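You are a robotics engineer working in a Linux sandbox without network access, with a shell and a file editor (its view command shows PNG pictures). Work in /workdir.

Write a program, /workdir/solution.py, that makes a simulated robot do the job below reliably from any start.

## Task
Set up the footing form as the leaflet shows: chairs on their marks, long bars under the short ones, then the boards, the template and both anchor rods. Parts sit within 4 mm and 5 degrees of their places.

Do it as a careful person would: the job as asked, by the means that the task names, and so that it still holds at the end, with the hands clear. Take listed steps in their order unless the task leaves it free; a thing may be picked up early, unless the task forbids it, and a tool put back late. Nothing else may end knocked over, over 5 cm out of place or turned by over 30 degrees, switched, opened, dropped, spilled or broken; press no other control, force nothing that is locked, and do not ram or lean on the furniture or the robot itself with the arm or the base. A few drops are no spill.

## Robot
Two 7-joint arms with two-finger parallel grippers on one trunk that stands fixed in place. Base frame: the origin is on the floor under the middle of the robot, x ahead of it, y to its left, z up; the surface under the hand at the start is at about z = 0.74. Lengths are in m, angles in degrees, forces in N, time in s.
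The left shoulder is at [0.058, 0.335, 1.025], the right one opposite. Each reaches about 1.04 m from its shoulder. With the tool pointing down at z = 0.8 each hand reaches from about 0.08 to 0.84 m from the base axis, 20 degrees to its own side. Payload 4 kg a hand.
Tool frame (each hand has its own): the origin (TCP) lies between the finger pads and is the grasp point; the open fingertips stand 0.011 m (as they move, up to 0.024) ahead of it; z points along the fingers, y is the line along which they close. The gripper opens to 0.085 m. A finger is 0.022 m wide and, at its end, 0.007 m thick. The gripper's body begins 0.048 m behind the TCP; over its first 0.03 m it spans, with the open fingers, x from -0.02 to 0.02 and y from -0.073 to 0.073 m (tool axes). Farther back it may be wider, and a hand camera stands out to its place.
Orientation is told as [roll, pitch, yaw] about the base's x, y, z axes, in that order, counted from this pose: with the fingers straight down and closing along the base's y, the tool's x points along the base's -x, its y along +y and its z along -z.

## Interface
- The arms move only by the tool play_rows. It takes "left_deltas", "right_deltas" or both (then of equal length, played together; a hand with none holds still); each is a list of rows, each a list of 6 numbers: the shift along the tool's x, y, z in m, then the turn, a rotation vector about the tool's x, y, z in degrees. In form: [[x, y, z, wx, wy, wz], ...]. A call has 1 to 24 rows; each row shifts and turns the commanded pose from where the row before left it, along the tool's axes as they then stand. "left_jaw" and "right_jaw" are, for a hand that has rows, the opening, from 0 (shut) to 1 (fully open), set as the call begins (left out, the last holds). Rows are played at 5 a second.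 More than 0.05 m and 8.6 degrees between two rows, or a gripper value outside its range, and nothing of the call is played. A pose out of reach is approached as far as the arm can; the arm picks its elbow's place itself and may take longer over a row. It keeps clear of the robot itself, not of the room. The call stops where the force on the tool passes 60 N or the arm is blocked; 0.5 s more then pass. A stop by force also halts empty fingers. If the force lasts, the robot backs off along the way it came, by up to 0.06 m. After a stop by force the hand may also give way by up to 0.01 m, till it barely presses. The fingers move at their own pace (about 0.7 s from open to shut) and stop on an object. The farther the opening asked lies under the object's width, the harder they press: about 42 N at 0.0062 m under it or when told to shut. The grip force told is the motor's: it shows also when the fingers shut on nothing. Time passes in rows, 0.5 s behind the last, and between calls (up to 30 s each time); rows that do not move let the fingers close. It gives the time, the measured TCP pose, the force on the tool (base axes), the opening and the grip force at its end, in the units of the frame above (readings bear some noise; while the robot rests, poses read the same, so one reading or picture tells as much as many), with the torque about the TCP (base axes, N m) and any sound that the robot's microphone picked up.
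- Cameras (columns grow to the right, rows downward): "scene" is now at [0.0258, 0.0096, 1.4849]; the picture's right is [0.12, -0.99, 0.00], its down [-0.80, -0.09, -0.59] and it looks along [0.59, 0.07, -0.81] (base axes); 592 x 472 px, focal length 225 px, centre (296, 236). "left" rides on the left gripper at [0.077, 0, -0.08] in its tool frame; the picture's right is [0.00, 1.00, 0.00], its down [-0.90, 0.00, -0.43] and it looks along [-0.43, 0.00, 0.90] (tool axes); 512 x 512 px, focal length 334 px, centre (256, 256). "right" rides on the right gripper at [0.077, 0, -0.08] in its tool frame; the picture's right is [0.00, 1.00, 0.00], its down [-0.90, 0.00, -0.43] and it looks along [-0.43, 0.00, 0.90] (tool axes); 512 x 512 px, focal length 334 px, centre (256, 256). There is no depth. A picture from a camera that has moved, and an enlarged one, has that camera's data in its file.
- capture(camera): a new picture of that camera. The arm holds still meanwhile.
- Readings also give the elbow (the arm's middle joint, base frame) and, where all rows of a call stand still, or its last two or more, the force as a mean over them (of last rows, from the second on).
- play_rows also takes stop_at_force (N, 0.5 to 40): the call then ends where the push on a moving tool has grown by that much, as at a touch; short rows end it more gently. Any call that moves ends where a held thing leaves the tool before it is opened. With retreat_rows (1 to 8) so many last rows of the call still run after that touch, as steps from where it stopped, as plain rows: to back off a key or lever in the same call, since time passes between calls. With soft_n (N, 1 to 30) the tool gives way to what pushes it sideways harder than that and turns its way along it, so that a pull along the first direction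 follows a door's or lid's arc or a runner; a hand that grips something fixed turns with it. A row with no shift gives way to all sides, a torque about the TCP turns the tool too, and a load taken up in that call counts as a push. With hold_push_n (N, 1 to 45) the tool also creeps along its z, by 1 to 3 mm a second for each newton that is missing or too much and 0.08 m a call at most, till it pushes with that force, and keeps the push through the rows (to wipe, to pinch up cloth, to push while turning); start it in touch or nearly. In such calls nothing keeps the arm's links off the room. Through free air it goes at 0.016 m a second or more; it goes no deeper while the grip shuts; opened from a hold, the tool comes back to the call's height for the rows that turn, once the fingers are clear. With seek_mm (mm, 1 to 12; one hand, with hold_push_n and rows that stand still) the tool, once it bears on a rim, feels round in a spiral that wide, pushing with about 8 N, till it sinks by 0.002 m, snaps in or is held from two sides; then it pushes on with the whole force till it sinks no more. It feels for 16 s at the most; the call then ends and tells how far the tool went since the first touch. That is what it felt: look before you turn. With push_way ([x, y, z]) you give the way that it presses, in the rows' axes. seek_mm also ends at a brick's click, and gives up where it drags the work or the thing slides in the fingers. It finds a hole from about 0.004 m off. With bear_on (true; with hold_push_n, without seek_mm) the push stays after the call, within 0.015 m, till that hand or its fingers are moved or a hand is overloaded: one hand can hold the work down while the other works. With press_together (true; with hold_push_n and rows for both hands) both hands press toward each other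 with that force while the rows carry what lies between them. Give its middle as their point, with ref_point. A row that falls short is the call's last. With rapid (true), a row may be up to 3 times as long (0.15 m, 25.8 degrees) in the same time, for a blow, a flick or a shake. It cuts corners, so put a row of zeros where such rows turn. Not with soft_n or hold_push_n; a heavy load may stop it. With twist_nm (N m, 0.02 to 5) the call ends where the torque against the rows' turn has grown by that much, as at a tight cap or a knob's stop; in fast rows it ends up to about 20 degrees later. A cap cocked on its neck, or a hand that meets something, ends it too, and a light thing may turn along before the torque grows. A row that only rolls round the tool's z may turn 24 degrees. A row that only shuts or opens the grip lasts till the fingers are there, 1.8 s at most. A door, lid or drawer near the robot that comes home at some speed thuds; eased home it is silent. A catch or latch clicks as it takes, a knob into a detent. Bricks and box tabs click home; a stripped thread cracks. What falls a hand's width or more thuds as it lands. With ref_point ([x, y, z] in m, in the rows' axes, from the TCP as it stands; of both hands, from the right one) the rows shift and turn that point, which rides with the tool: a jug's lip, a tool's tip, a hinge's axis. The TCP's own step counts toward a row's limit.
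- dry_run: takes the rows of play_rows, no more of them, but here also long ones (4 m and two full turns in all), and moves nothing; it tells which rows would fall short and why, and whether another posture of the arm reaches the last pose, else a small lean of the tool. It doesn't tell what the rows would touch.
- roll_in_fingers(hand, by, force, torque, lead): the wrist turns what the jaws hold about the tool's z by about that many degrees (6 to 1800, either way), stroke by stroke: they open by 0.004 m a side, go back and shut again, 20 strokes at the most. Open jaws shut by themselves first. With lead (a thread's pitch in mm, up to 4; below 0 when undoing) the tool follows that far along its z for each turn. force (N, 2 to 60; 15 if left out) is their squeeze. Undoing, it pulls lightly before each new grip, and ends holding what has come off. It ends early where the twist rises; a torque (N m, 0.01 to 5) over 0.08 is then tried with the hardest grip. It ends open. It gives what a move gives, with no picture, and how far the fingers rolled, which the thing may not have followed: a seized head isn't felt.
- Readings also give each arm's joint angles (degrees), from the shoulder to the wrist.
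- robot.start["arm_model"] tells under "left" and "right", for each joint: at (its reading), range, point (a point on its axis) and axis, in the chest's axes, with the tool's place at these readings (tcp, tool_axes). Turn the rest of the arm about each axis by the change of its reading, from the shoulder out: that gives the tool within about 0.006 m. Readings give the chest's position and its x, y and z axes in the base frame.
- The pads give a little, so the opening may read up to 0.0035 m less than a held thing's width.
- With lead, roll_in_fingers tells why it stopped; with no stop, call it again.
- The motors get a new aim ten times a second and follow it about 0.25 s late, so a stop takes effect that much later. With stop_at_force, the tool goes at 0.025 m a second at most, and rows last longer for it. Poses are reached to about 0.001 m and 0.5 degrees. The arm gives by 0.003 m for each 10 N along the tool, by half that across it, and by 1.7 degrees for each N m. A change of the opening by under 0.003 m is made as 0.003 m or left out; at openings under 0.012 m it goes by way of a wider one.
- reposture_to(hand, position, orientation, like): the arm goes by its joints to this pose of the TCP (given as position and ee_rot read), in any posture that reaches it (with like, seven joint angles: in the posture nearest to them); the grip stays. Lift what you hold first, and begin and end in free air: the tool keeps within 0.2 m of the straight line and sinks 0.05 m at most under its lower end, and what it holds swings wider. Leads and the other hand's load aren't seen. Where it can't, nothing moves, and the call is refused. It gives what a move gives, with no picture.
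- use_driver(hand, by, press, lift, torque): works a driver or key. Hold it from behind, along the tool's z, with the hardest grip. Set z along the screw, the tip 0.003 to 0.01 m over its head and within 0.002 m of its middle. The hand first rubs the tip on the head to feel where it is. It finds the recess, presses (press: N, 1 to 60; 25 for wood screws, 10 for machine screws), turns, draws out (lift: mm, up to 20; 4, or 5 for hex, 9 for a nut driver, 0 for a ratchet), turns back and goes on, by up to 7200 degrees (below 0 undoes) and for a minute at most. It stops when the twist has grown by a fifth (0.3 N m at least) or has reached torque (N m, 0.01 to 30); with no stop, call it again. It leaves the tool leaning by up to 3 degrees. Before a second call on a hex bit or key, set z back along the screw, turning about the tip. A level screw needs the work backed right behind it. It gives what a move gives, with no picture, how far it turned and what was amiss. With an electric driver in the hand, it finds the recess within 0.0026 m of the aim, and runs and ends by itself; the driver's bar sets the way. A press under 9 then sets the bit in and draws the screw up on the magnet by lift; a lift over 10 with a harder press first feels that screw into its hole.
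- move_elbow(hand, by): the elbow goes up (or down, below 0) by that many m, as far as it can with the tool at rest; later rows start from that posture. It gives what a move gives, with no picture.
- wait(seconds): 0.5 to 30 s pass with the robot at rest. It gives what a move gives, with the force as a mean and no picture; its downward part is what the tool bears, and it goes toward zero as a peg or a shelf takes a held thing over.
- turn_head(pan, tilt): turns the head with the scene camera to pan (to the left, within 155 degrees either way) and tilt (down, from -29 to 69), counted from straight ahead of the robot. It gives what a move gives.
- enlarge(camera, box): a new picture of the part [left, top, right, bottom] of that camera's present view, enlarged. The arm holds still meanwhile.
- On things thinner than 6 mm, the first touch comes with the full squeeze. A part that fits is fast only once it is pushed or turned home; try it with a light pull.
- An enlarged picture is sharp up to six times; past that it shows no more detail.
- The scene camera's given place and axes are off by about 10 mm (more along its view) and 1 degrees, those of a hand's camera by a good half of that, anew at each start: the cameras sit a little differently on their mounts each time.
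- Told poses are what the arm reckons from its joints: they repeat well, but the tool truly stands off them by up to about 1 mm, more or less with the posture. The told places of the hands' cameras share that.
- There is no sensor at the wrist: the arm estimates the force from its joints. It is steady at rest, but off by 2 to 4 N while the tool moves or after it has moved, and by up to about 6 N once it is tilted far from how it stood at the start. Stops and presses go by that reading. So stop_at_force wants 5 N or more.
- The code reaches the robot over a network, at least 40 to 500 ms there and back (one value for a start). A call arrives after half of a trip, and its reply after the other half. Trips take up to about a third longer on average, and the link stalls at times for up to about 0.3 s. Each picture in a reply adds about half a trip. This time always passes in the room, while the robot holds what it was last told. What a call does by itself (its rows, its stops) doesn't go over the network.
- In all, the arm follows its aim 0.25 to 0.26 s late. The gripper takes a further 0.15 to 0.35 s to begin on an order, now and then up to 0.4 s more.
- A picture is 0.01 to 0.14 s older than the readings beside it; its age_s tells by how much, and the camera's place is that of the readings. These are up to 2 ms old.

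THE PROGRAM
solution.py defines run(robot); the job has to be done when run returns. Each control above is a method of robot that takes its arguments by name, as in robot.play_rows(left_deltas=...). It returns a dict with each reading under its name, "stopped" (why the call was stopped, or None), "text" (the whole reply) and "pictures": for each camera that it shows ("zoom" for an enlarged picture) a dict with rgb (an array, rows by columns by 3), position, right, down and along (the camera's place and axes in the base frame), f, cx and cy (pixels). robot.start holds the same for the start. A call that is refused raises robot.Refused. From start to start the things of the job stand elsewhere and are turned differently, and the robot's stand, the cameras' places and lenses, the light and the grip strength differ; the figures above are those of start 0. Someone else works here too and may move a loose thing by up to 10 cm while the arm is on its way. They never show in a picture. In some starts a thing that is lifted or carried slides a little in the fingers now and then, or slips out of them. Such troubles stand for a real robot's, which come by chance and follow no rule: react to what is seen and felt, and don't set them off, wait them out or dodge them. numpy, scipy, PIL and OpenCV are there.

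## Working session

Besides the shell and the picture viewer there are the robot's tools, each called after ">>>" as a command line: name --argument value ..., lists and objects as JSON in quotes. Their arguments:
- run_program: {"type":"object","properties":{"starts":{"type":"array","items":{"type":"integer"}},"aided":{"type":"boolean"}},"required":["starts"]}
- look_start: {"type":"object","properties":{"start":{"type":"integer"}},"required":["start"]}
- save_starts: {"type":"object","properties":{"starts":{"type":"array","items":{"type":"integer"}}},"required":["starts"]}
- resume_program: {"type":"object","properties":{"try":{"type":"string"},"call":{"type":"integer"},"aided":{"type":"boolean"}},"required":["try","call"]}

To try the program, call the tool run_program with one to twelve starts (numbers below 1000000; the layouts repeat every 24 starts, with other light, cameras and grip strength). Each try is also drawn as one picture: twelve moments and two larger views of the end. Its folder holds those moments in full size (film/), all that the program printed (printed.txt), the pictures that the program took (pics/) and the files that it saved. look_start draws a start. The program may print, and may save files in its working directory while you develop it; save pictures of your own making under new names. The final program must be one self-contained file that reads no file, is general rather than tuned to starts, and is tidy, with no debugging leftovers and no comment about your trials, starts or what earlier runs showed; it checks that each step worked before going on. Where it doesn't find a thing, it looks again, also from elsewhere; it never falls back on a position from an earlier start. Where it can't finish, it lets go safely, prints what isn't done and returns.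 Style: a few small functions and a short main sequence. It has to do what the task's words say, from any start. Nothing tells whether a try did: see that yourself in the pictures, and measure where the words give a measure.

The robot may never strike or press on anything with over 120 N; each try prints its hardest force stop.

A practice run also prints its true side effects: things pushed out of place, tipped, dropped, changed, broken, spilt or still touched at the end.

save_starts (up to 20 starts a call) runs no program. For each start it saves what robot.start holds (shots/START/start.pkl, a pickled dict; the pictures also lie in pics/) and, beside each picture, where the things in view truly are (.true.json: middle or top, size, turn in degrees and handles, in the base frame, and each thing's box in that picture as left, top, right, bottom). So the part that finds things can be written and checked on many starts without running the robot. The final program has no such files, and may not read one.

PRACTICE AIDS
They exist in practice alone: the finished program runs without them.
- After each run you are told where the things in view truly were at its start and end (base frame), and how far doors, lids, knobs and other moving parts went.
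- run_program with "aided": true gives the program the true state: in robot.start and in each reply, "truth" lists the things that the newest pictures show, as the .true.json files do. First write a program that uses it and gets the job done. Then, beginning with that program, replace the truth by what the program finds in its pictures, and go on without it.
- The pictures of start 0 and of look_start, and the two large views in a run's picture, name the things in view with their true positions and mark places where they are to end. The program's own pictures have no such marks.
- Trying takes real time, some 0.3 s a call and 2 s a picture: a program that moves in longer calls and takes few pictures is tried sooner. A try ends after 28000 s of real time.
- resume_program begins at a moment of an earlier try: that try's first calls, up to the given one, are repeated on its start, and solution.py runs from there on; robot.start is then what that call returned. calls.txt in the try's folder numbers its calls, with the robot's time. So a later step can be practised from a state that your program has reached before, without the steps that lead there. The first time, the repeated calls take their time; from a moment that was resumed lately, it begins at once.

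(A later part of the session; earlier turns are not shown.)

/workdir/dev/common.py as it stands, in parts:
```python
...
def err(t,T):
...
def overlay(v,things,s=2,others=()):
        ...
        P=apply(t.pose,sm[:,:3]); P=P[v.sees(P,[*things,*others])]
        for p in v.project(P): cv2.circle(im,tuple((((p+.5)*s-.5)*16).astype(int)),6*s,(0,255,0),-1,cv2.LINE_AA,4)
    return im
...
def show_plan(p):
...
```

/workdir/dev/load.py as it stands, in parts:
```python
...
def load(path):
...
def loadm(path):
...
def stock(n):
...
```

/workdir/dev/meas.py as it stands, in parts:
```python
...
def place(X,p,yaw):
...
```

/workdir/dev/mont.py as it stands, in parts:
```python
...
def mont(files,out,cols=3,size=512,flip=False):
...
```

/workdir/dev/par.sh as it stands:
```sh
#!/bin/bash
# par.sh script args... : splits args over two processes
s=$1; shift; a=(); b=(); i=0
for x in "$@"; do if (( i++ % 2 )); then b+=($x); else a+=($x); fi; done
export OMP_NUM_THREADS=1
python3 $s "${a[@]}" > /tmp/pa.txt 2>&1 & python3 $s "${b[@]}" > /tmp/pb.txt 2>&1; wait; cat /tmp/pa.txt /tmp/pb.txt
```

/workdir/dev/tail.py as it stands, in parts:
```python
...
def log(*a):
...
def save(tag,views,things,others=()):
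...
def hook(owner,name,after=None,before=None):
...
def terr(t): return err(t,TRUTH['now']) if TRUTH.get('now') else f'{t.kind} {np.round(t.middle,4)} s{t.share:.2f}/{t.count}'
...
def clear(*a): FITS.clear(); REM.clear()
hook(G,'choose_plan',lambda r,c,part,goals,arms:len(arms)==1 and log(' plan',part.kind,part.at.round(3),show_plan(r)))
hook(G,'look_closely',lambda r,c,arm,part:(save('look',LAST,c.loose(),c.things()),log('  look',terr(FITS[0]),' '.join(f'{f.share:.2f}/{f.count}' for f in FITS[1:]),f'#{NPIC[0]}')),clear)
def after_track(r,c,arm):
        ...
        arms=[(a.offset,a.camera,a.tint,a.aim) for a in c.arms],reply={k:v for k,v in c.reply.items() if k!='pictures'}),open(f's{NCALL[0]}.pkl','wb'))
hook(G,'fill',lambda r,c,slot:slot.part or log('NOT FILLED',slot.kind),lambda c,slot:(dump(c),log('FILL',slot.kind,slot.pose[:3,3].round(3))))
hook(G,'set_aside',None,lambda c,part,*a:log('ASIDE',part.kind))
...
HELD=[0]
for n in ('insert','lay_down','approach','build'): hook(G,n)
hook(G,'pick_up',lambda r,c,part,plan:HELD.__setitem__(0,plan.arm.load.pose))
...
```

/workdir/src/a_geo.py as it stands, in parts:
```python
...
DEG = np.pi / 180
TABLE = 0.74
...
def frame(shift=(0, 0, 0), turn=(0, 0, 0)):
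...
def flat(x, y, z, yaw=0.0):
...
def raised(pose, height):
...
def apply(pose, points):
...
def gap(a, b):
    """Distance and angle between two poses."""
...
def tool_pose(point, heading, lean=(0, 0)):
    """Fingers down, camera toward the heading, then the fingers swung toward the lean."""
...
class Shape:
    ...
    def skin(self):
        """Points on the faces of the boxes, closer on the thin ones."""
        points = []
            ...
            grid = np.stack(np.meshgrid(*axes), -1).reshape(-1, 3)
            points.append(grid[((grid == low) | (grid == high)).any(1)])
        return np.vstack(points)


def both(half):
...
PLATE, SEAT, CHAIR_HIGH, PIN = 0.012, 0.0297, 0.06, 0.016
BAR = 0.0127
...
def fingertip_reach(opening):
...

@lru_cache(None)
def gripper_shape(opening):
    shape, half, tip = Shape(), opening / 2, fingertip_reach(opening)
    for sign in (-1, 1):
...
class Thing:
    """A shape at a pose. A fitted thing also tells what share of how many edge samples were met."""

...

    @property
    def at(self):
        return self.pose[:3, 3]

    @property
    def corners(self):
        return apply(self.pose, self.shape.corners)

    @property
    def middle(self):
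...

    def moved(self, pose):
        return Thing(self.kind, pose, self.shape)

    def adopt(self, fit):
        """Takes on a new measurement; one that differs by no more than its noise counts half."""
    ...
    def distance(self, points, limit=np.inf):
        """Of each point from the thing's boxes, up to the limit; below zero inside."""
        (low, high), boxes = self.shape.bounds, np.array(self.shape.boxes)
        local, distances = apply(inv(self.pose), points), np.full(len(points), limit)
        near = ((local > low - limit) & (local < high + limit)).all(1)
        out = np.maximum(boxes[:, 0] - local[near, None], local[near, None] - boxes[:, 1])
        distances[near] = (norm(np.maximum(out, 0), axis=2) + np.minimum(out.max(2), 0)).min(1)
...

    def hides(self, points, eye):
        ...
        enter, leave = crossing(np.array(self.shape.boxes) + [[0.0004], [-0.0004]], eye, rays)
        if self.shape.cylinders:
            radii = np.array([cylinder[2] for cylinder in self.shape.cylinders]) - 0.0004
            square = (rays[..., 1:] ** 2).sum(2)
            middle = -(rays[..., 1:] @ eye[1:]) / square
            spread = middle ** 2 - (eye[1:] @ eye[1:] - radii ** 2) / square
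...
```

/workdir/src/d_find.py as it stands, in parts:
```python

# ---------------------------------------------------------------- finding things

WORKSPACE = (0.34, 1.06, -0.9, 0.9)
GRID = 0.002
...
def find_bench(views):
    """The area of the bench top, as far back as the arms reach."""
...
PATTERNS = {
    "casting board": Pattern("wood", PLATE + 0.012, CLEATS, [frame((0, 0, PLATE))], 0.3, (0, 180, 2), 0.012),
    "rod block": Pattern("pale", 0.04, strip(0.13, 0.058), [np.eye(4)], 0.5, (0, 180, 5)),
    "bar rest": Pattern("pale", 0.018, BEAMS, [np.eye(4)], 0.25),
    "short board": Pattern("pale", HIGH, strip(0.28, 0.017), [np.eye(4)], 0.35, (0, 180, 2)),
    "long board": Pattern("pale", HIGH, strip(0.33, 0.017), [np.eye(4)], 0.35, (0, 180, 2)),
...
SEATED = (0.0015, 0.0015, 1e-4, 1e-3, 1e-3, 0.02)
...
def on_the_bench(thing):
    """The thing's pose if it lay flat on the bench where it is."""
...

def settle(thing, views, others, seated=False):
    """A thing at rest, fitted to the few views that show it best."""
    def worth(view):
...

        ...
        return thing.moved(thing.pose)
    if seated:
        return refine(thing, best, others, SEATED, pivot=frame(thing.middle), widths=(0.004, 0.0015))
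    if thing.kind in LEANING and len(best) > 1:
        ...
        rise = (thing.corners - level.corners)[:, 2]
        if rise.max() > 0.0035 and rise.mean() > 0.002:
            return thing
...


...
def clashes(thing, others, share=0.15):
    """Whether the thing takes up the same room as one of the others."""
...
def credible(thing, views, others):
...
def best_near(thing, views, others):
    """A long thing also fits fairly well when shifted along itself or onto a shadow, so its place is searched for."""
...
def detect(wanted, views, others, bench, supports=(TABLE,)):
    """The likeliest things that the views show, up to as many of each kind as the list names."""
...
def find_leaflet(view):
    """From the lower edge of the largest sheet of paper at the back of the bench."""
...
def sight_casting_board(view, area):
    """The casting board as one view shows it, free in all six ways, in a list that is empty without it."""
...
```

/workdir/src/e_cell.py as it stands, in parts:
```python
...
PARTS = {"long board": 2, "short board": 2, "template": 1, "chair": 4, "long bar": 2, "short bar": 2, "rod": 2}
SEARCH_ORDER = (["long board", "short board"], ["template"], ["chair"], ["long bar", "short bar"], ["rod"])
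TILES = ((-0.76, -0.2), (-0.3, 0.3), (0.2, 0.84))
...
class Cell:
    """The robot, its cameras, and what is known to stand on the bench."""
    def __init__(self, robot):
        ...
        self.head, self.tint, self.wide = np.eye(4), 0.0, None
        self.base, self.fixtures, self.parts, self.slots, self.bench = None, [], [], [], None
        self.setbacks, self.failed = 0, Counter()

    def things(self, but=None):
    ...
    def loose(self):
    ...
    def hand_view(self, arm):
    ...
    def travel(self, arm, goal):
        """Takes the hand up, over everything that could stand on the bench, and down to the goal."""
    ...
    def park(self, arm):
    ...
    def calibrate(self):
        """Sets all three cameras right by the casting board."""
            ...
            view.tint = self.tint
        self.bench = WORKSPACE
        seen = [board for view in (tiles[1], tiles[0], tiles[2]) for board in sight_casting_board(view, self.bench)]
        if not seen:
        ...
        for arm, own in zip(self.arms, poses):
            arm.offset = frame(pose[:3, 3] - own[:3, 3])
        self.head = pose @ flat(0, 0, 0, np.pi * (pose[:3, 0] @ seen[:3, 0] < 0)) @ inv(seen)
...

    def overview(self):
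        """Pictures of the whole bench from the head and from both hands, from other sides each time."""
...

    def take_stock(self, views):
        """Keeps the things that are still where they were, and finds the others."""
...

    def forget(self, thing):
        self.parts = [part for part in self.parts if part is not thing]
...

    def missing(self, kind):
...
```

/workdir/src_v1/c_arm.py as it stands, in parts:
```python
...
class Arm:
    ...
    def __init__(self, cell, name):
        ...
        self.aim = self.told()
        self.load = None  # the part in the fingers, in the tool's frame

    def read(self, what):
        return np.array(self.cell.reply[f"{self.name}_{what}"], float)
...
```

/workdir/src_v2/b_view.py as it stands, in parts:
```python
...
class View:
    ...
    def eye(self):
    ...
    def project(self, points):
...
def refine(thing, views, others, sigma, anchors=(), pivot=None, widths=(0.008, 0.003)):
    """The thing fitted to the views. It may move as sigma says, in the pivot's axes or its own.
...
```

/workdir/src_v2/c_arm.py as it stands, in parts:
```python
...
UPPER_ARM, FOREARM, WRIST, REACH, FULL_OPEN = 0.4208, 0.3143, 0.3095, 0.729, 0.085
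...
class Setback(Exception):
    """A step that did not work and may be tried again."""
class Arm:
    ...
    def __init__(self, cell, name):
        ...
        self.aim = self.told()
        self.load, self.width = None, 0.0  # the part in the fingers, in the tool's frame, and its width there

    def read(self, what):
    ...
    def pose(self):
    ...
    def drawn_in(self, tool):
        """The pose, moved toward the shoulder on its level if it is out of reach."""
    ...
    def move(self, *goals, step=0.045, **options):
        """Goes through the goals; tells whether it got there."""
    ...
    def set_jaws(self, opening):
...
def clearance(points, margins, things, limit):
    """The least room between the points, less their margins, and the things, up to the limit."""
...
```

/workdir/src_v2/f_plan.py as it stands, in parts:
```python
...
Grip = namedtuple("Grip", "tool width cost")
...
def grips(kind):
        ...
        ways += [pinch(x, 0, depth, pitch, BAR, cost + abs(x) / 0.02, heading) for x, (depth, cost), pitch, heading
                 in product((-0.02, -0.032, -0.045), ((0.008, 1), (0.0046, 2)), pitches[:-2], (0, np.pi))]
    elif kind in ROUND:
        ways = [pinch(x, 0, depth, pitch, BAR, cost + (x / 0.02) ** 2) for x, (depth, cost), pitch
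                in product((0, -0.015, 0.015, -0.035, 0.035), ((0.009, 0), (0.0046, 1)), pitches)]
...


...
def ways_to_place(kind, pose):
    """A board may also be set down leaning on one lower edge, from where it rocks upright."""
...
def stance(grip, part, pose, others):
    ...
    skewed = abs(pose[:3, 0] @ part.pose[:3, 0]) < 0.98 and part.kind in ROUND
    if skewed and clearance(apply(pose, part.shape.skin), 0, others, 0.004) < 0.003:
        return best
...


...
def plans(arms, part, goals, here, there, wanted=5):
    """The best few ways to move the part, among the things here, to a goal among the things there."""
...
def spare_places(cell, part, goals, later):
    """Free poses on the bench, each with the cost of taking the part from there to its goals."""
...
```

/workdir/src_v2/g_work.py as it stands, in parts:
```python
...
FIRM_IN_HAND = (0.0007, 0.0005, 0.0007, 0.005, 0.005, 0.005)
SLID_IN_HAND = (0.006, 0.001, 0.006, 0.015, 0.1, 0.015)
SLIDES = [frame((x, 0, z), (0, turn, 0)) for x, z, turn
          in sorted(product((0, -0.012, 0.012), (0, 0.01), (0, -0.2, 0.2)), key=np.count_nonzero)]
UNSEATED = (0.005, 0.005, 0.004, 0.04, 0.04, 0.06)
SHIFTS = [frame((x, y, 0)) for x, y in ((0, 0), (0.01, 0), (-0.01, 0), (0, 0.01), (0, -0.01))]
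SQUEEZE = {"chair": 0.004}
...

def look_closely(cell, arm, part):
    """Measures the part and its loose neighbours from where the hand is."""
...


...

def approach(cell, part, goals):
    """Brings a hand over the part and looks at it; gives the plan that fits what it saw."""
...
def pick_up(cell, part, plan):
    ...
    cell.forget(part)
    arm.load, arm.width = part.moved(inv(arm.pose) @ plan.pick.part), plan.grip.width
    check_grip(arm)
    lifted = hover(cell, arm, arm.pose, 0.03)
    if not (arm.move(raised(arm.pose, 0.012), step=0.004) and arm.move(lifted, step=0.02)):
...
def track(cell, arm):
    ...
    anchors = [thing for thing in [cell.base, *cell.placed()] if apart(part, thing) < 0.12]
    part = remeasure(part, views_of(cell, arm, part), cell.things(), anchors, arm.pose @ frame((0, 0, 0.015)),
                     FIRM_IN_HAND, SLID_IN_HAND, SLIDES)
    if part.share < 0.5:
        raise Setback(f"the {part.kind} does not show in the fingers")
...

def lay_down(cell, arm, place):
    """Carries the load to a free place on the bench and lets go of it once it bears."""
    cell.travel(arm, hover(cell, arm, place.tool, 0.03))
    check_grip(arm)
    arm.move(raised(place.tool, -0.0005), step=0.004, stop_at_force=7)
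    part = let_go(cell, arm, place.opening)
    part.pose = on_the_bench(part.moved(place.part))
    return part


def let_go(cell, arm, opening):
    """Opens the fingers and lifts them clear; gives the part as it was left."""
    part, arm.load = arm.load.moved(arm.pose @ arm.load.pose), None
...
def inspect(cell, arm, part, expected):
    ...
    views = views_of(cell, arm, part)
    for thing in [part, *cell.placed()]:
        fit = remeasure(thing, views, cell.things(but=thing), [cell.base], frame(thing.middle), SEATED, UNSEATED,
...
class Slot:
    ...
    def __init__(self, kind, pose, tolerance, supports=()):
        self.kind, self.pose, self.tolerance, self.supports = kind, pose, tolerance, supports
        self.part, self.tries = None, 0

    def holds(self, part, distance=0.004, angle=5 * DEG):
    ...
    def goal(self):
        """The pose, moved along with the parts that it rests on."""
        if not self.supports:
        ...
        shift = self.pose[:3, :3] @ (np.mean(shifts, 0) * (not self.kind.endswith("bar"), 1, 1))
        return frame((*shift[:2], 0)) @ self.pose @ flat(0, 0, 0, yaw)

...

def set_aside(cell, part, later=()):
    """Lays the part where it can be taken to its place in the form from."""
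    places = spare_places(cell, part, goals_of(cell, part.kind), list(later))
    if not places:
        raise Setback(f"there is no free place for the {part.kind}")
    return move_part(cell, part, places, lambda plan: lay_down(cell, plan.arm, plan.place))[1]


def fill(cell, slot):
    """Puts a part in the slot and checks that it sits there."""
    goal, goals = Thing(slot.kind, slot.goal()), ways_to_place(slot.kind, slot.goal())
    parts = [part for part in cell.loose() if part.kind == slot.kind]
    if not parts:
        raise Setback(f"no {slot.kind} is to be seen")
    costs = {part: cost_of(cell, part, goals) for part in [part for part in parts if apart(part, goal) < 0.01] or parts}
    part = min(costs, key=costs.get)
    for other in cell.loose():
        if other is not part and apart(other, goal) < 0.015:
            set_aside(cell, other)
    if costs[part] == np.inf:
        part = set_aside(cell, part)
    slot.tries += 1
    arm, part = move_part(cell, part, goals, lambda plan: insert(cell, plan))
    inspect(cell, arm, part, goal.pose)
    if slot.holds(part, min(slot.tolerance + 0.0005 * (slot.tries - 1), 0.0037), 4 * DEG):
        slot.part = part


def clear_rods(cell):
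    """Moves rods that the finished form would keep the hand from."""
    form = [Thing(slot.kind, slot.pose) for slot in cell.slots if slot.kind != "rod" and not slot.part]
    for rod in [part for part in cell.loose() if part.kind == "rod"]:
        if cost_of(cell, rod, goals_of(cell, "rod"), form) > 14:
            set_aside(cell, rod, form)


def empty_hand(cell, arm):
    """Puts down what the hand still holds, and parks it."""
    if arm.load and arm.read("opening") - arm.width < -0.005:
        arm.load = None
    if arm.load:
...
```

View /workdir/pics/t8.png

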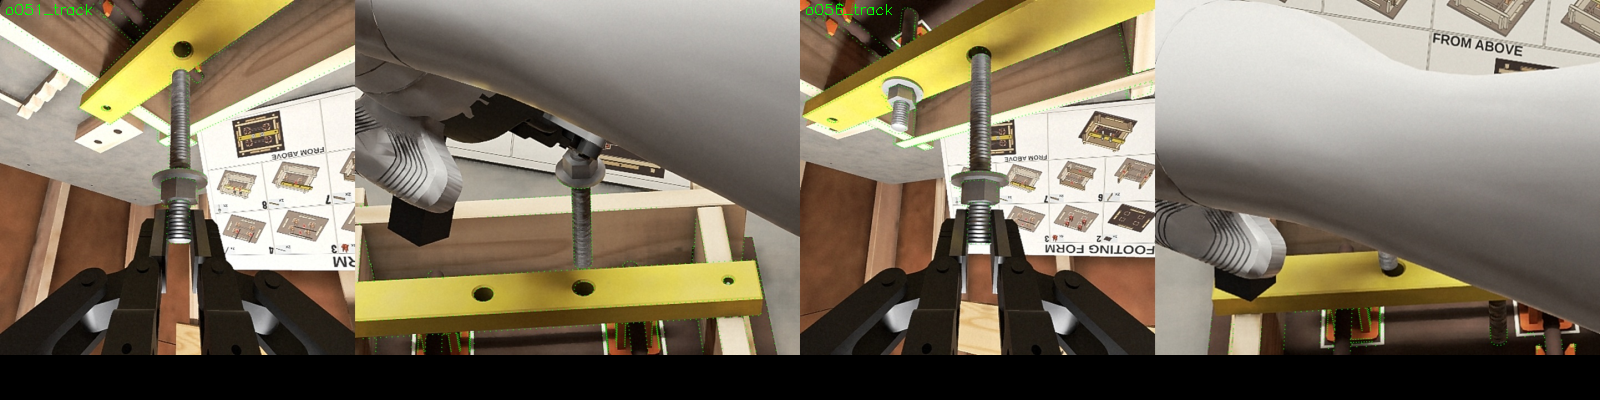

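```bash
cd /workdir && cat > dev/t16.py <<'EOF'
exec(open('dev/load.py').read())
ims=[]
for n in (51,56):
    vs,part,others,anchors,pivot,T=loadm(f'runs/012_start25/m{n:03d}.pkl')
    x=min([x for x in T if x['name']=='anchor rod'],key=lambda x:norm(part.middle-x['centre']))
    part=part.moved(frame((0,0,0),(0,-np.pi/2,0))); part.pose[:3,3]+=x['centre']-part.middle
    v=vs[0]
    f=refine(part,vs[:1],others,[0.0005]*3+[0.003]*3,[],frame(part.middle),(0.002,0.001)); print(err(f,T),f.pose[:3,0].round(3))
    im=overlay(v,[f],8,others)
    for xx in (-0.078,0.004,0.028):
        p=(v.project(apply(f.pose,(xx,0,0)))*8).astype(int); h=250 if xx<0 else 550 if xx<.01 else 350
        ims.append(im[max(p[1]-h,0):p[1]+h,max(p[0]-h,0):p[0]+h])
mont(ims,'pics/t8.png',3,520)
EOF
sed -i 's/,6\*s,(0,255,0)/,6*min(s,5),(0,255,0)/' dev/common.py; OMP_NUM_THREADS=1 python3 dev/t16.py
```

```text
rod [ 0.8 -0.  -0.1] dy78.6 s0.96/128 [-0.003 -0.003  1.   ]
rod [ 1.1  0.3 -0.1] dy-66.0 s1.00/128 [-0.003 -0.01   1.   ]
```

View /workdir/pics/t8.png

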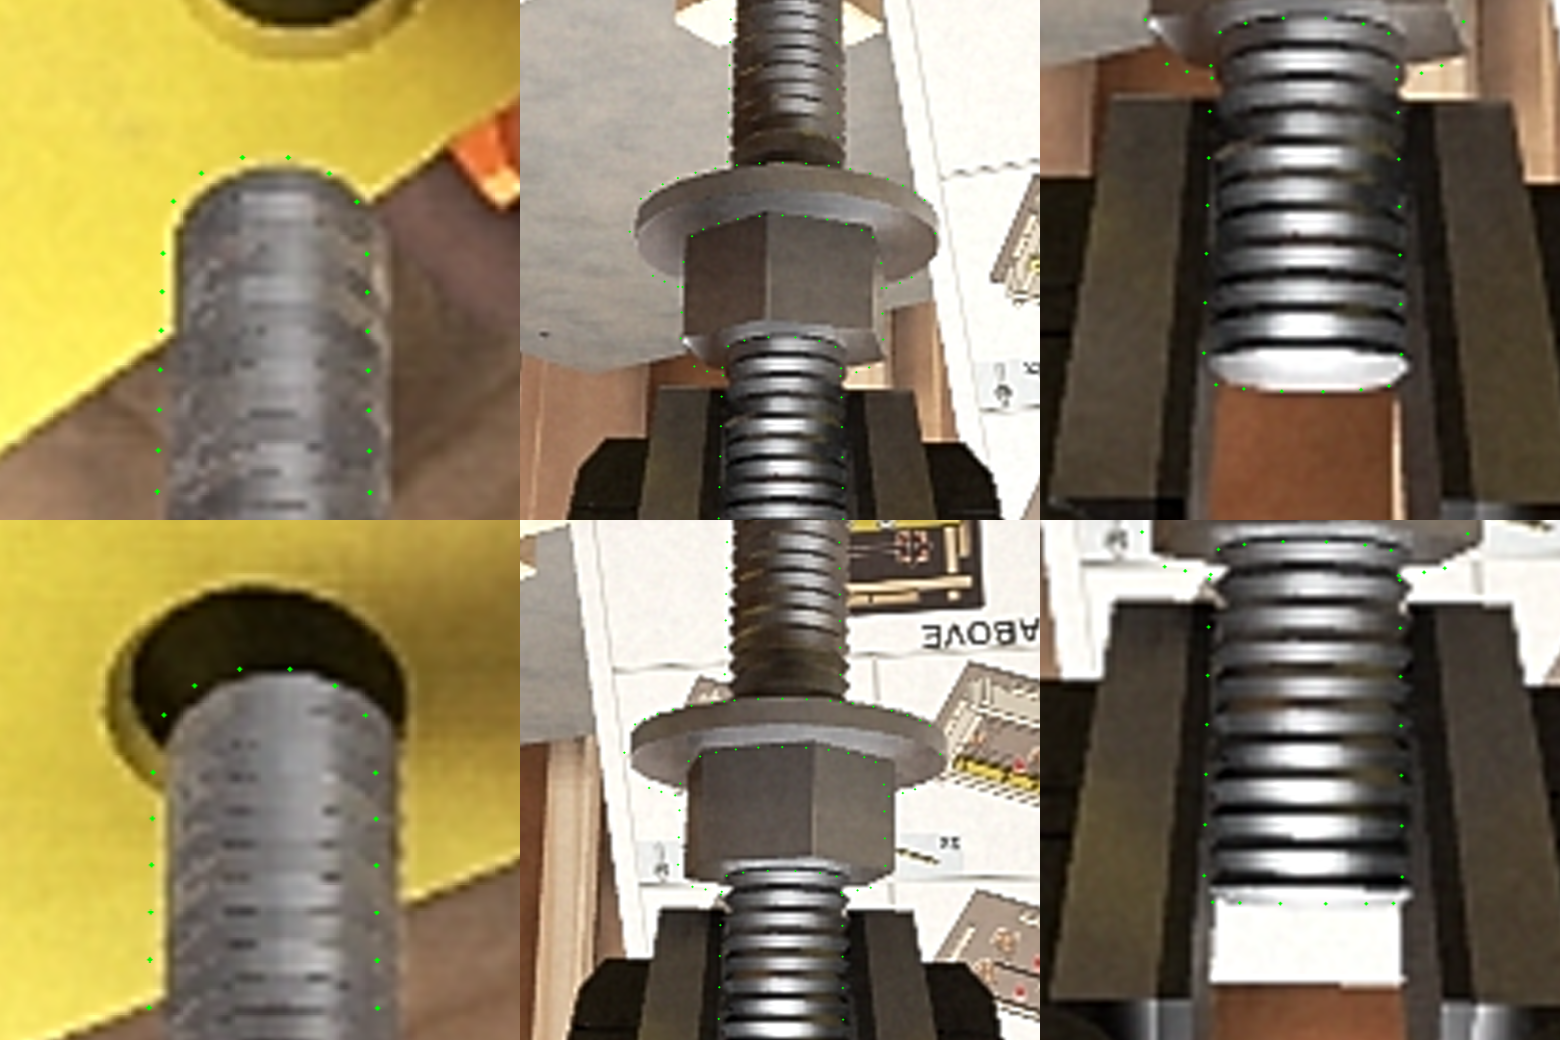

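```bash
cd /workdir && python3 - <<'EOF'
p='src/a_geo.py'; s=open(p).read()
s=s.replace('''        near = ((local > low - limit) & (local < high + limit)).all(1)
''','''        if self.shape.cylinders:
            local[:, 1], local[:, 2] = norm(local[:, 1:], axis=1), 0
        near = ((local > low - limit) & (local < high + limit)).all(1)
''')
s=s.replace('''"""Of each point from the thing's boxes, up to the limit; below zero inside."""''','''"""Of each point from the thing, up to the limit; below zero inside."""''')
s=s.replace('''            points.append(grid[((grid == low) | (grid == high)).any(1)])
''','''            points.append(grid[((grid == low) | (grid == high)).any(1)])
            if self.cylinders:
                points[-1][:, 1:] *= high[1] / np.maximum(norm(points[-1][:, 1:], axis=1, keepdims=True), high[1])
''')
s=s.replace('"""Points on the faces of the boxes, closer on the thin ones."""','"""Points on the surface, closer on the thin pieces."""')
open(p,'w').write(s)

p='src/f_plan.py'; s=open(p).read()
s=s.replace('''@lru_cache(None)
def grips(kind):
    """The ways to hold a part, as tool poses in its frame; the fingers close along its y."""''','''def washer_grip(pitch, side):
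    """A lying rod by the top of its washer, where there is no room or reach to close across it."""
    tool = tool_pose((0.0015, 0, 0.0118 + fingertip_reach(0.003)), side * np.pi / 2)
    return Grip(frame(turn=(side * pitch * DEG, 0, 0)) @ tool, 0.003, 8)


@lru_cache(None)
def grips(kind):
    """The ways to hold a part, as tool poses in its frame."""''')
s=s.replace('''pitches[:-2], (0, np.pi))]
''','''pitches[:-2], (0, np.pi))]
        ways += [washer_grip(pitch, side) for pitch, side in product((0, 20, 40), (-1, 1))]
''')
s=s.replace("if skewed and clearance(apply(pose, part.shape.skin), 0, others, 0.004) < 0.003:","if skewed and (grip.width < BAR or clearance(apply(pose, part.shape.skin), 0, others, 0.004) < 0.003):")
open(p,'w').write(s)
EOF
cat > dev/t7.py <<'EOF'
exec(open('dev/load.py').read())
def set_aside(c,part,later=()):
    t0=time.time(); o=c.things(but=part)
    pl=spare_places(c,part,goals_of(c,part.kind),list(later)); P=plans(c.arms,part,pl,o,o) if pl else []
    print('   STAGE',part.kind,part.at.round(2),len(pl),show_plan(P[0]) if P else 'NONE',f'{time.time()-t0:.1f}s')
    if P: part.pose=on_the_bench(part.moved(P[0].place.part))
for n in sys.argv[1:]:
    c=stock(int(n)); print('layout',n)
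    t1=time.time()
    for slot in c.slots:
        if slot.part: continue
        if slot is c.slots[8]: clear_rods(c)
        t0=time.time(); goals=ways_to_place(slot.kind,slot.goal())
        part=min((p for p in c.loose() if p.kind==slot.kind),key=lambda p:cost_of(c,p,goals)); o=c.things(but=part); P=plans(c.arms,part,goals,o,o)
        if not P: set_aside(c,part); P=plans(c.arms,part,goals,o,o)
        if not P or P[0].cost>9: print('  ',slot.kind,part.at.round(2),show_plan(P[0]) if P else None)
        part.pose=slot.pose; slot.part=part
    print(f'  plan {time.time()-t1:.0f}s')
EOF
dev/par.sh dev/stock.py runs/014_start70 runs/014_start61; dev/par.sh dev/t7.py $(seq 0 23)
```

```text
runs/014_start70 28s min share 0.80 [ 0.432  1.06  -0.648  0.748]
runs/014_start61 39s min share 0.81 [ 0.432  1.06  -0.648  0.748]
  MISSING ['rod'] ['casting board', 'leaflet', 'rod block', 'bar rest']
layout 0
   STAGE rod [0.83 0.03 0.76] 84 l 10.9 g[-35.  22.] [c2.2 lean34 tw-72 L0.695 o25] [c5.1 lean32 tw-12 L0.662 o31] 7.6s
  plan 21s
layout 2
   STAGE rod [ 0.83 -0.56  0.76] 91 r 5.5 g[-24.  18.] [c0.1 lean22 tw-13 L0.669 o31] [c3.4 lean22 tw105 L0.653 o31] 4.4s
   STAGE rod [ 0.89 -0.37  0.75] 91 r 25.0 g[ 2. 34.] [c8.3 lean24 tw-22 L0.695 o21] [c8.7 lean21 tw45 L0.679 o21] 4.4s
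  plan 26s
layout 4
   STAGE rod [ 0.85 -0.36  0.76] 91 r 4.3 g[-25.  18.] [c0.6 lean28 tw32 L0.688 o31] [c0.8 lean28 tw-38 L0.590 o31] 3.2s
   STAGE rod [ 0.84 -0.45  0.76] 91 r 8.2 g[-24.  18.] [c3.9 lean24 tw90 L0.722 o31] [c1.5 lean22 tw52 L0.615 o31] 3.5s
  plan 22s
layout 6
   STAGE rod [ 0.82 -0.19  0.75] 91 r 23.3 g[ 2. 34.] [c7.3 lean20 tw-11 L0.654 o21] [c8.0 lean21 tw41 L0.446 o21] 4.7s
  plan 20s
layout 8
   STAGE rod [ 0.85 -0.27  0.76] 91 r 6.5 g[-24.  18.] [c1.2 lean24 tw28 L0.686 o31] [c3.4 lean22 tw119 L0.506 o31] 6.0s
   STAGE rod [ 0.62 -0.43  0.76] 91 r 5.1 g[-20.  16.] [c0.0 lean7 tw-30 L0.518 o31] [c2.9 lean7 tw103 L0.538 o31] 7.5s
  plan 33s
layout 10
   short bar [ 0.87 -0.45  0.75] r 14.2 g[-6. 22.] [c12.9 lean35 tw61 L0.712 o49] [c0.0 lean35 tw-42 L0.599 o31]
   STAGE rod [ 0.79 -0.42  0.76] 91 r 6.1 g[-24.  18.] [c0.2 lean22 tw-23 L0.602 o25] [c3.9 lean22 tw102 L0.629 o31] 5.4s
   STAGE rod [ 0.88 -0.15  0.76] 91 r 9.9 g[-17.  22.] [c5.6 lean26 tw80 L0.720 o31] [c1.3 lean18 tw11 L0.641 o31] 6.2s
   long board [0.71 0.32 0.74] l 20.8 g[-34.  95.] [c4.9 lean45 tw2 L0.399 o27] [c13.4 lean45 tw-83 L0.727 o37]
  plan 28s
layout 12
   STAGE rod [ 0.59 -0.4   0.76] 91 r 4.0 g[-20.  16.] [c0.0 lean7 tw-13 L0.473 o31] [c1.8 lean7 tw106 L0.462 o31] 5.0s
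  plan 28s
layout 14
   STAGE rod [ 0.9  -0.33  0.76] 91 r 24.9 g[ 2. 28.] [c8.3 lean31 tw-40 L0.676 o21] [c8.6 lean41 tw53 L0.618 o21] 5.8s
   short board [0.73 0.17 0.74] r 27.3 g[-31.  86.] [c0.3 lean45 tw-49 L0.654 o31] [c25.6 lean46 tw88 L0.727 o37]
  plan 22s
layout 16
   STAGE rod [ 0.86 -0.45  0.76] 91 r 4.9 g[-24.  18.] [c0.0 lean22 tw16 L0.663 o31] [c2.8 lean22 tw119 L0.503 o31] 3.8s
  plan 16s
layout 18
   STAGE rod [ 0.66 -0.53  0.76] 91 r 7.0 g[-41.  18.] [c0.0 lean8 tw28 L0.636 o31] [c3.0 lean8 tw96 L0.560 o31] 6.6s
   long board [0.64 0.33 0.74] l 23.4 g[-33.  96.] [c8.1 lean35 tw1 L0.375 o27] [c13.3 lean35 tw-81 L0.723 o37]
  plan 23s
layout 20
   STAGE rod [ 0.93 -0.25  0.76] 91 r 11.5 g[-51.  22.] [c2.7 lean43 tw-75 L0.708 o25] [c4.3 lean42 tw119 L0.611 o31] 8.6s
  plan 28s
layout 22
   STAGE rod [ 0.78 -0.31  0.76] 84 r 25.7 g[ 2. 34.] [c8.8 lean12 tw-2 L0.667 o11] [c8.8 lean21 tw-34 L0.663 o21] 5.8s
   short board [0.66 0.33 0.74] l 18.5 g[-58.  96.] [c1.0 lean35 tw2 L0.366 o37] [c13.4 lean35 tw-87 L0.724 o37]
  plan 34s
layout 1
   STAGE rod [ 0.86 -0.36  0.76] 91 r 6.7 g[-24.  18.] [c0.2 lean22 tw34 L0.676 o31] [c4.5 lean22 tw-115 L0.690 o31] 5.0s
  plan 23s
layout 3
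   short bar [ 0.92 -0.52  0.75] r 20.3 g[-9. 20.] [c18.5 lean45 tw43 L0.708 o65] [c0.1 lean45 tw-41 L0.497 o31]
  plan 13s
layout 5
   STAGE rod [ 0.58 -0.43  0.76] 91 r 4.9 g[-20.  16.] [c1.9 lean7 tw-117 L0.502 o31] [c0.8 lean7 tw22 L0.653 o31] 9.7s
  plan 24s
layout 7
   STAGE rod [ 0.68 -0.41  0.76] 84 r 15.2 g[-44.  22.] [c9.7 lean12 tw125 L0.666 o21] [c1.3 lean8 tw-8 L0.649 o31] 10.1s
   STAGE rod [ 0.62 -0.41  0.76] 84 r 4.2 g[-20.  16.] [c0.0 lean7 tw32 L0.516 o31] [c2.0 lean7 tw106 L0.463 o31] 4.5s
  plan 27s
layout 9
   STAGE rod [ 0.84 -0.2   0.76] 91 r 7.8 g[-19.  22.] [c4.2 lean21 tw100 L0.682 o31] [c0.6 lean8 tw-6 L0.669 o31] 7.9s
   STAGE rod [ 0.52 -0.62  0.76] 91 r 5.4 g[-20.  16.] [c0.0 lean7 tw-45 L0.494 o31] [c3.2 lean7 tw-113 L0.589 o31] 4.7s
  plan 32s
layout 11
   STAGE long bar [ 0.46 -0.32  0.74] 112 NONE 5.6s
   long bar [ 0.46 -0.32  0.74] None
   STAGE rod [ 0.74 -0.39  0.76] 91 r 4.2 g[-20.  16.] [c1.2 lean7 tw98 L0.678 o31] [c0.8 lean7 tw-38 L0.635 o31] 6.5s
  plan 41s
layout 13
   STAGE rod [0.83 0.04 0.76] 91 l 8.9 g[-17.  22.] [c4.9 lean26 tw-83 L0.710 o31] [c0.8 lean18 tw40 L0.507 o31] 4.8s
   STAGE rod [ 0.52 -0.38  0.75] 84 r 2.9 g[-16.  18.] [c0.1 lean14 tw62 L0.432 o31] [c0.7 lean8 tw-33 L0.461 o31] 5.0s
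  plan 30s
layout 15
   STAGE long bar [ 0.46 -0.21  0.74] 112 NONE 5.5s
   long bar [ 0.46 -0.21  0.74] None
   STAGE long bar [ 0.69 -0.4   0.74] 112 NONE 4.1s
   long bar [ 0.69 -0.4   0.74] None
   STAGE rod [ 0.84 -0.21  0.76] 91 r 6.4 g[-24.  18.] [c1.9 lean22 tw-50 L0.691 o25] [c2.6 lean22 tw115 L0.489 o31] 6.3s
   STAGE rod [ 0.83 -0.25  0.75] 91 r 8.6 g[-32.  20.] [c1.5 lean8 tw-5 L0.706 o31] [c3.3 lean7 tw125 L0.599 o31] 6.0s
  plan 46s
layout 17
   STAGE rod [ 0.78 -0.28  0.76] 84 r 17.0 g[-54.  20.] [c8.5 lean53 tw-1 L0.429 o21] [c3.6 lean52 tw130 L0.576 o31] 7.2s
   STAGE rod [ 0.83 -0.22  0.75] 84 r 23.5 g[ 2. 34.] [c7.3 lean22 tw-2 L0.657 o21] [c8.1 lean21 tw39 L0.485 o21] 6.8s
  plan 26s
layout 19
   STAGE rod [ 0.84 -0.15  0.76] 91 r 4.3 g[-25.  18.] [c0.4 lean28 tw-4 L0.682 o31] [c1.0 lean28 tw-68 L0.389 o31] 14.7s
  plan 29s
layout 21
   STAGE rod [ 0.81 -0.2   0.76] 84 r 24.2 g[ 2. 34.] [c7.3 lean21 tw-14 L0.648 o21] [c8.8 lean21 tw59 L0.680 o21] 4.2s
   STAGE rod [ 0.6  -0.47  0.76] 91 r 4.6 g[-20.  16.] [c0.1 lean7 tw-56 L0.522 o31] [c2.3 lean7 tw110 L0.476 o31] 4.1s
  plan 29s
layout 23
   STAGE rod [ 0.84 -0.16  0.76] 91 r 11.7 g[-33.  22.] [c5.3 lean24 tw-42 L0.714 o21] [c2.8 lean22 tw120 L0.511 o31] 5.2s
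   STAGE rod [ 0.82 -0.22  0.75] 91 r 24.2 g[ 2. 34.] [c7.3 lean22 tw-10 L0.640 o21] [c8.8 lean21 tw35 L0.638 o21] 5.2s
  plan 26s
```

```bash
cd /workdir && python3 - <<'EOF'
def edit(p,*pairs):
    s=open(p).read()
    for a,b in pairs:
        if isinstance(a,tuple): a=s[s.index(a[0]):s.index(a[1],s.index(a[0])) if a[1] else None]
        assert s.count(a)==1,(p,a,s.count(a))
        s=s.replace(a,b)
    open(p,'w').write(s)
open('dev/ed.py','w').write('''def edit(p,*pairs):
    p='/workdir/'+p; s=open(p).read()
    for a,b in pairs:
        if isinstance(a,tuple): a=s[s.index(a[0]):s.index(a[1],s.index(a[0])) if a[1] else None]
        assert s.count(a)==1,(p,a,s.count(a))
        s=s.replace(a,b)
    open(p,'w').write(s)
''')
edit('src/a_geo.py',('''    def moved(self, pose):''','''    @property
    def confirmed(self):
        return self.share > 0.55 and self.count > 40

    @property
    def refuted(self):
        return self.share < 0.38 and self.count > 80

    def moved(self, pose):'''))
edit('src/c_arm.py',('''        self.load, self.width = None, 0.0  # the part in the fingers, in the tool's frame, and its width there
''','''        self.load = None  # the part in the fingers, in the tool's frame
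        self.plan = None  # how it was taken
'''),
('''    @property
    def wound(self):''','''    @property
    def holding(self):
        return self.load is not None and -0.005 < self.read("opening") - self.plan.grip.width < 0.003

    @property
    def wound(self):'''))
edit('src/d_find.py',("rise.mean() > 0.002","rise.mean() > 0.0005"),
("def settle(thing, views, others, seated=False):\n    \"\"\"A thing at rest, fitted to the few views that show it best.\"\"\"","def settle(thing, views, others, base=None):\n    \"\"\"A thing at rest, fitted to the few views that show it best; one in the form is measured against the base.\"\"\""),
('''    if seated:
        return refine(thing, best, others, SEATED, pivot=frame(thing.middle), widths=(0.004, 0.0015))''','''    if base:
        return refine(thing, best, others, SEATED, [base], frame(thing.middle), (0.004, 0.0015))'''))
edit('src/e_cell.py',(('    def take_stock','    def forget'),'''    def check_base(self, views):
        fit = settle(self.base, views, self.things(but=self.base))
        if fit.count > 200 and (not fit.confirmed or gap(fit.pose, self.base.pose)[0] > 0.006):
            raise Setback("the casting board is not where it was")

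    def recheck_things(self, views):
        """Keeps the things that are still where they were."""
        placed = self.placed()
        for thing in [thing for thing in self.things() if thing.kind in PATTERNS and thing is not self.base]:
            fit = settle(thing, views, self.things(but=thing), self.base if thing in placed else None)
            if fit.confirmed and (thing in placed or credible(fit, views, self.things(but=thing))):
                thing.adopt(fit)
            elif fit.refuted or thing not in placed:
                self.forget(thing)

    def take_stock(self, views):
        """Brings what is known up to date with an overview."""
        self.bench = find_bench(views[:3])
        self.fixtures = [self.base, *find_leaflet(views[1]), *[thing for thing in self.fixtures if thing.kind in HOLDERS]]
        self.recheck_things(views)
        for kind in HOLDERS:
            if all(fixture.kind != kind for fixture in self.fixtures):
                self.fixtures += detect([kind], views, self.things(), self.bench)
        for kinds in SEARCH_ORDER:
            wanted = [kind for kind in kinds for _ in range(self.missing(kind))]
            supports = (TABLE, TABLE + PLATE) if self.setbacks or "long bar" in kinds else (TABLE,)
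            self.parts += detect(wanted, views, self.things(), self.bench, supports)
        for slot in self.slots:
            guess = Thing(slot.kind, slot.pose)
            if self.missing(slot.kind) and not clashes(guess, self.parts):
                fit = settle(guess, views, self.things(), self.base)
                self.parts += [fit] * int(credible(fit, views, self.things()))
            slot.part = next((part for part in self.parts if slot.holds(part)), None)

'''),
("SEARCH_ORDER = (",'HOLDERS = ("rod block", "bar rest")\nSEARCH_ORDER = ('),
("        self.bench = WORKSPACE\n",""),("sight_casting_board(view, self.bench)","sight_casting_board(view, WORKSPACE)"),
("self.base, self.fixtures, self.parts, self.slots, self.bench = None, [], [], [], None","self.base, self.fixtures, self.parts, self.slots, self.bench = None, [], [], [], WORKSPACE"))

edit('src/g_work.py',
(("def look_closely","def approach"),'''def recheck(thing, fit, needed):
    """Takes on a good fit. A thing that is needed has to show; the others must not be clearly gone."""
    if fit.confirmed:
        thing.adopt(fit)
    elif needed or fit.refuted:
        raise Setback(f"the {thing.kind} is not where it should be")


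def look_closely(cell, arm, target):
    """Measures the loose things at and around the target from where the hand is."""
    views = [cell.hand_view(arm)]
    for thing in cell.things():
        if thing is target and thing in cell.placed():
            recheck(thing, settle(thing, views, cell.things(but=thing), cell.base), True)
        elif thing is target:
            fit = best_near(thing, views, cell.things(but=thing))
            recheck(thing, fit, True)
            thing.pose = fit.pose
        elif (thing in cell.loose() or thing.kind in HOLDERS) and apart(target, thing) < 0.12:
            recheck(thing, settle(thing, views, cell.things(but=thing)), False)


def check_grip(arm):
    if not arm.holding:
        raise Setback(f"the fingers do not hold the {arm.load.kind}")


'''),
('''    arm.load, arm.width = part.moved(inv(arm.pose) @ plan.pick.part), plan.grip.width
    check_grip(arm)
''','''    arm.load, arm.plan = part.moved(inv(arm.pose) @ plan.pick.part), plan
    if not arm.holding:
        let_go(cell, arm, plan.pick.opening)
        raise Setback(f"the fingers did not close on the {part.kind}")
'''),
('''    part = remeasure(part, views_of(cell, arm, part), cell.things(), anchors, arm.pose @ frame((0, 0, 0.015)),
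                     FIRM_IN_HAND, SLID_IN_HAND, SLIDES)
''','''    views, pivot = views_of(cell, arm, part), arm.pose @ frame((0, 0, 0.015))
    part = remeasure(part, views, cell.things(), anchors, pivot, FIRM_IN_HAND, SLID_IN_HAND, SLIDES)
'''),
(("def lay_down","def let_go"),'''def lay_down(cell, arm, place):
    """Carries the load to a free place on the bench and lets go of it once it bears."""
    tool = place.part @ inv(arm.load.pose)
    cell.travel(arm, hover(cell, arm, tool, 0.03))
    check_grip(arm)
    arm.move(raised(tool, -0.0005), step=0.004, stop_at_force=7)
    part = let_go(cell, arm, place.opening)
    part.pose = place.part if place is arm.plan.pick else on_the_bench(part.moved(place.part))
    return part


'''),
(("    for thing in [part, *cell.placed()]:","\n\n# ------"),'''    cell.check_base(views)
    for thing in [part, *cell.placed()]:
        fit = remeasure(thing, views, cell.things(but=thing), [cell.base], frame(thing.middle), SEATED, UNSEATED,
                        SHIFTS if thing is part else [])
        recheck(thing, fit, thing is part)
    for slot in cell.slots:
        if slot.part and not slot.holds(slot.part):
            raise Setback(f"the {slot.kind} seems to have been pushed from its place")
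'''),
("SHIFTS = [frame((x, y, 0)) for x, y in ((0, 0), (0.01, 0), (-0.01, 0), (0, 0.01), (0, -0.01))]",
 "SHIFTS = [np.eye(4)] + [frame(shift * way) for shift in (0.01, -0.01, 0.022, -0.022) for way in np.eye(3)[:2]]"),
('"""The pose, moved along with the parts that it rests on."""','"""The pose, moved part of the way along with the parts that it rests on."""'),
("        return frame((*shift[:2], 0)) @ self.pose @ flat(0, 0, 0, yaw)","        return frame((*0.6 * shift[:2], 0)) @ self.pose @ flat(0, 0, 0, 0.6 * yaw)"),
(("def set_aside",None),'''def set_aside(cell, part, later=()):
    """Lays the part, or else a neighbour that keeps the hand from it, where it is easy to take."""
    neighbours = [other for other in cell.loose() if other is not part and apart(part, other) < 0.05]
    for thing in [part, *sorted(neighbours, key=lambda other: apart(part, other))]:
        places = spare_places(cell, thing, goals_of(cell, thing.kind), list(later))
        if places and cost_of(cell, thing, places) < np.inf:
            return move_part(cell, thing, places, lambda plan: lay_down(cell, plan.arm, plan.place))
    raise Setback(f"there is no way to move the {part.kind}")


def in_the_way(cell, slot, part):
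    """What has to be moved before the part goes into the slot, and the things to come that it has to keep clear of."""
    kinds = [other.kind for other in cell.slots]
    goal = Thing(slot.kind, slot.pose)
    for other in cell.slots[::-1]:
        if other.part and kinds.index(other.kind) > kinds.index(slot.kind):
            return other.part, []
    for other in cell.loose():
        if other is not part and apart(other, goal) < 0.015:
            return other, []
    if slot.kind == "short board" and slot.visits <= 4:
        walls = [Thing(other.kind, other.pose) for other in cell.slots if other.kind != "rod" and not other.part]
        for rod in cell.loose():
            if rod.kind == "rod" and cost_of(cell, rod, goals_of(cell, "rod"), walls) > 14:
                return rod, walls
    return None


def choose_part(cell, slot, goals):
    """The part that lies at the slot already, or else the one that is easiest to bring; and the cost of that."""
    parts = [part for part in cell.loose() if part.kind == slot.kind]
    if not parts:
        raise Setback(f"no {slot.kind} is to be seen")
    near = [part for part in parts if apart(part, Thing(slot.kind, slot.pose)) < 0.01]
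    return min(((part, cost_of(cell, part, goals)) for part in near or parts), key=lambda choice: choice[1])


def fill(cell, slot):
    """Puts a part in the slot and checks that it sits there, or makes way for that."""
    slot.visits += 1
    if slot.visits % 8 == 0:
        raise Setback(f"the {slot.kind} does not come to sit")
    goal = slot.goal()
    goals = ways_to_place(slot.kind, goal)
    part, cost = choose_part(cell, slot, goals)
    hindrance = in_the_way(cell, slot, part)
    if hindrance or cost == np.inf:
        set_aside(cell, *hindrance or [part])
        return
    arm, part = move_part(cell, part, goals, lambda plan: insert(cell, plan))
    inspect(cell, arm, part, goal)
    if slot.holds(part, min(slot.tolerance + 0.0005 * slot.tries, 0.0037), 4 * DEG):
        slot.part = part
    slot.tries += 1


# ---------------------------------------------------------------- the job

MOST_SETBACKS = 12


def empty_hand(cell, arm):
    """Puts what the hand still holds back where it came from, or else straight down, and parks the hand."""
    if arm.load and arm.read("opening") > arm.plan.grip.width - 0.005:
        try:
            lay_down(cell, arm, arm.plan.pick)
        except Setback:
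            lowest = apply(arm.pose, arm.load.corners)[:, 2].min()
            arm.move(arm.drawn_in(raised(arm.pose, TABLE - lowest)), step=0.005, stop_at_force=7)
            let_go(cell, arm, arm.opening + 0.012)
    arm.load = None
    cell.park(arm)
    arm.set_jaws(FULL_OPEN)


def look_round(cell):
    """Finds out how things stand."""
    if not cell.base:
        cell.calibrate()
        cell.slots = form_slots(cell.base.pose)
    views = cell.overview()
    try:
        cell.check_base(views)
    except Setback:
        cell.base = None
        raise
    cell.take_stock(views)
    if cell.setbacks < 2 and any(map(cell.missing, PARTS)):
        raise Setback("not all parts are to be seen")


def build(cell):
    while not all(slot.part for slot in cell.slots):
        fill(cell, next(slot for slot in cell.slots if not slot.part))


def clear_hands(cell):
    for arm in sorted(cell.arms, key=lambda arm: arm.load is None):
        try:
            empty_hand(cell, arm)
        except (Setback, cell.robot.Refused) as setback:
            print(f"The {arm.name} hand is not parked:", setback)


def report(cell):
    done = Counter(part.kind for part in cell.placed())
    undone = [f"{count - done[kind]} x {kind}" for kind, count in PARTS.items() if done[kind] < count]
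    print("Not in place: " + ", ".join(undone) if undone else "The form is set up.")


def run(robot):
    cell = Cell(robot)
    while len(cell.placed()) < sum(PARTS.values()) and cell.setbacks < MOST_SETBACKS:
        try:
            look_round(cell)
            build(cell)
        except (Setback, robot.Refused) as setback:
            print("Looking again:", setback)
            cell.setbacks += 1
        clear_hands(cell)
    report(cell)
'''),
("        self.part, self.tries = None, 0\n","        self.part, self.visits, self.tries = None, 0, 0\n"),
)
EOF
grep -n "supports" src/g_work.py
```

```text
252:    def __init__(self, kind, pose, tolerance, supports=()):
253:        self.kind, self.pose, self.tolerance, self.supports = kind, pose, tolerance, supports
261:        if not self.supports:
264:        along = np.array([apply(back, support.pose[:3, 3])[0] for support in self.supports])
266:        for x, support in zip(along, self.supports):
279:            slot.supports = [other for other in under if crosses(slot, other)]
```

```bash
cd /workdir && python3 - <<'EOF'
exec(open('dev/ed.py').read())
edit('src/g_work.py',
(("def look_closely","def check_grip"),'''def look_closely(cell, arm, target):
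    """Measures the loose things at and around the target from where the hand is."""
    views, held = [cell.hand_view(arm)], [arm.load.moved(arm.pose @ arm.load.pose)] if arm.load else []
    for thing in cell.things():
        others = cell.things(but=thing) + held
        if thing is target:
            fit = settle(thing, views, others, cell.base) if thing in cell.placed() else best_near(thing, views, others)
            recheck(thing, fit, True)
            thing.pose = fit.pose
        elif (thing in cell.loose() or thing.kind in HOLDERS) and apart(target, thing) < 0.12:
            recheck(thing, settle(thing, views, others), False)


'''),
('''    check_grip(arm)
    arm.move(raised(tool, -0.0005), step=0.004, stop_at_force=7)
''','''    if place is not arm.plan.pick:
        check_grip(arm)
        look_closely(cell, arm, arm.load.moved(place.part))
    arm.move(raised(tool, -0.0005), step=0.004, stop_at_force=7)
'''))
edit('src/e_cell.py',("arm.offset = frame(pose[:3, 3] - own[:3, 3])","arm.offset = frame(pose[:3, 3] - own[:3, 3]) @ arm.offset"))
edit('dev/tail.py',
("hook(G,'look_closely',lambda r,c,arm,part:(save('look',LAST,c.loose(),c.things()),log('  look',terr(FITS[0]),' '.join(f'{f.share:.2f}/{f.count}' for f in FITS[1:]),f'#{NPIC[0]}')),clear)",
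 "RE=[]; hook(G,'recheck',None,lambda t,f,n:RE.insert(0 if n else len(RE),f))\nhook(G,'look_closely',lambda r,c,arm,part:RE and (save('look',LAST,c.loose(),c.things()),log('  look',terr(RE[0]),' '.join(f'{f.share*100:.0f}/{f.count}' for f in RE[1:]),f'#{NPIC[0]}')),lambda *a:(clear(),RE.clear()))"),
("hook(G,'fill',lambda r,c,slot:slot.part or log('NOT FILLED',slot.kind),","hook(Cell,'check_base',lambda r,c,v:FITS and FITS[-1].share<.8 and log('   base',terr(FITS[-1])))\nhook(G,'fill',lambda r,c,slot:slot.part or log('not filled',slot.kind),"),
("for n in ('insert','lay_down','approach','build'): hook(G,n)","for n in ('insert','lay_down','approach','build','look_round','empty_hand'): hook(G,n)"),
)
EOF
cat > dev/t7.py <<'EOF'
exec(open('dev/load.py').read())
def move_part(c,part,goals,put):
    o=c.things(but=part); P=plans(c.arms,part,goals,o,o); stage=len(goals)>40
    if stage or P[0].cost>9: print('   STAGE' if stage else '  ',part.kind,part.at.round(2),show_plan(P[0]))
    part.pose=on_the_bench(part.moved(P[0].place.part)) if stage else P[0].place.part
    return None,part
def inspect(c,arm,part,goal): part.pose=goal
for n in sys.argv[1:]:
    c=stock(int(n)); print('layout',n); t1=time.time()
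    try: build(c)
    except Setback as e: print('  SETBACK',e)
    print(f'  plan {time.time()-t1:.0f}s')
EOF
dev/par.sh dev/stock.py $(cat dev/surveys.txt) | cut -c1-40 | grep -v "min share 0.[78]"; dev/par.sh dev/t7.py 11 15 22 13
```

```text
  MISSING ['rod'] ['casting board', 'lea
layout 11
   STAGE rod [ 0.74 -0.39  0.76] r 4.2 g[-20.  16.] [c1.2 lean7 tw98 L0.678 o31] [c0.8 lean7 tw-38 L0.635 o31]
  plan 29s
layout 22
   STAGE rod [ 0.78 -0.31  0.76] r 25.7 g[ 2. 34.] [c8.8 lean12 tw-2 L0.667 o11] [c8.8 lean21 tw-34 L0.663 o21]
   short board [0.66 0.33 0.74] l 18.5 g[-58.  96.] [c1.0 lean35 tw2 L0.366 o37] [c13.4 lean35 tw-87 L0.724 o37]
  plan 38s
layout 15
   STAGE rod [ 0.84 -0.21  0.76] r 6.4 g[-24.  18.] [c1.9 lean22 tw-50 L0.691 o25] [c2.6 lean22 tw115 L0.489 o31]
   STAGE rod [ 0.83 -0.25  0.76] r 5.7 g[-24.  18.] [c0.0 lean22 tw-6 L0.636 o31] [c3.7 lean22 tw130 L0.640 o31]
  plan 28s
layout 13
   STAGE rod [0.83 0.04 0.76] l 8.9 g[-17.  22.] [c4.9 lean26 tw-83 L0.710 o31] [c0.8 lean18 tw40 L0.507 o31]
   STAGE rod [ 0.52 -0.38  0.75] r 2.9 g[-16.  18.] [c0.1 lean14 tw62 L0.432 o31] [c0.7 lean8 tw-33 L0.461 o31]
  plan 33s
```

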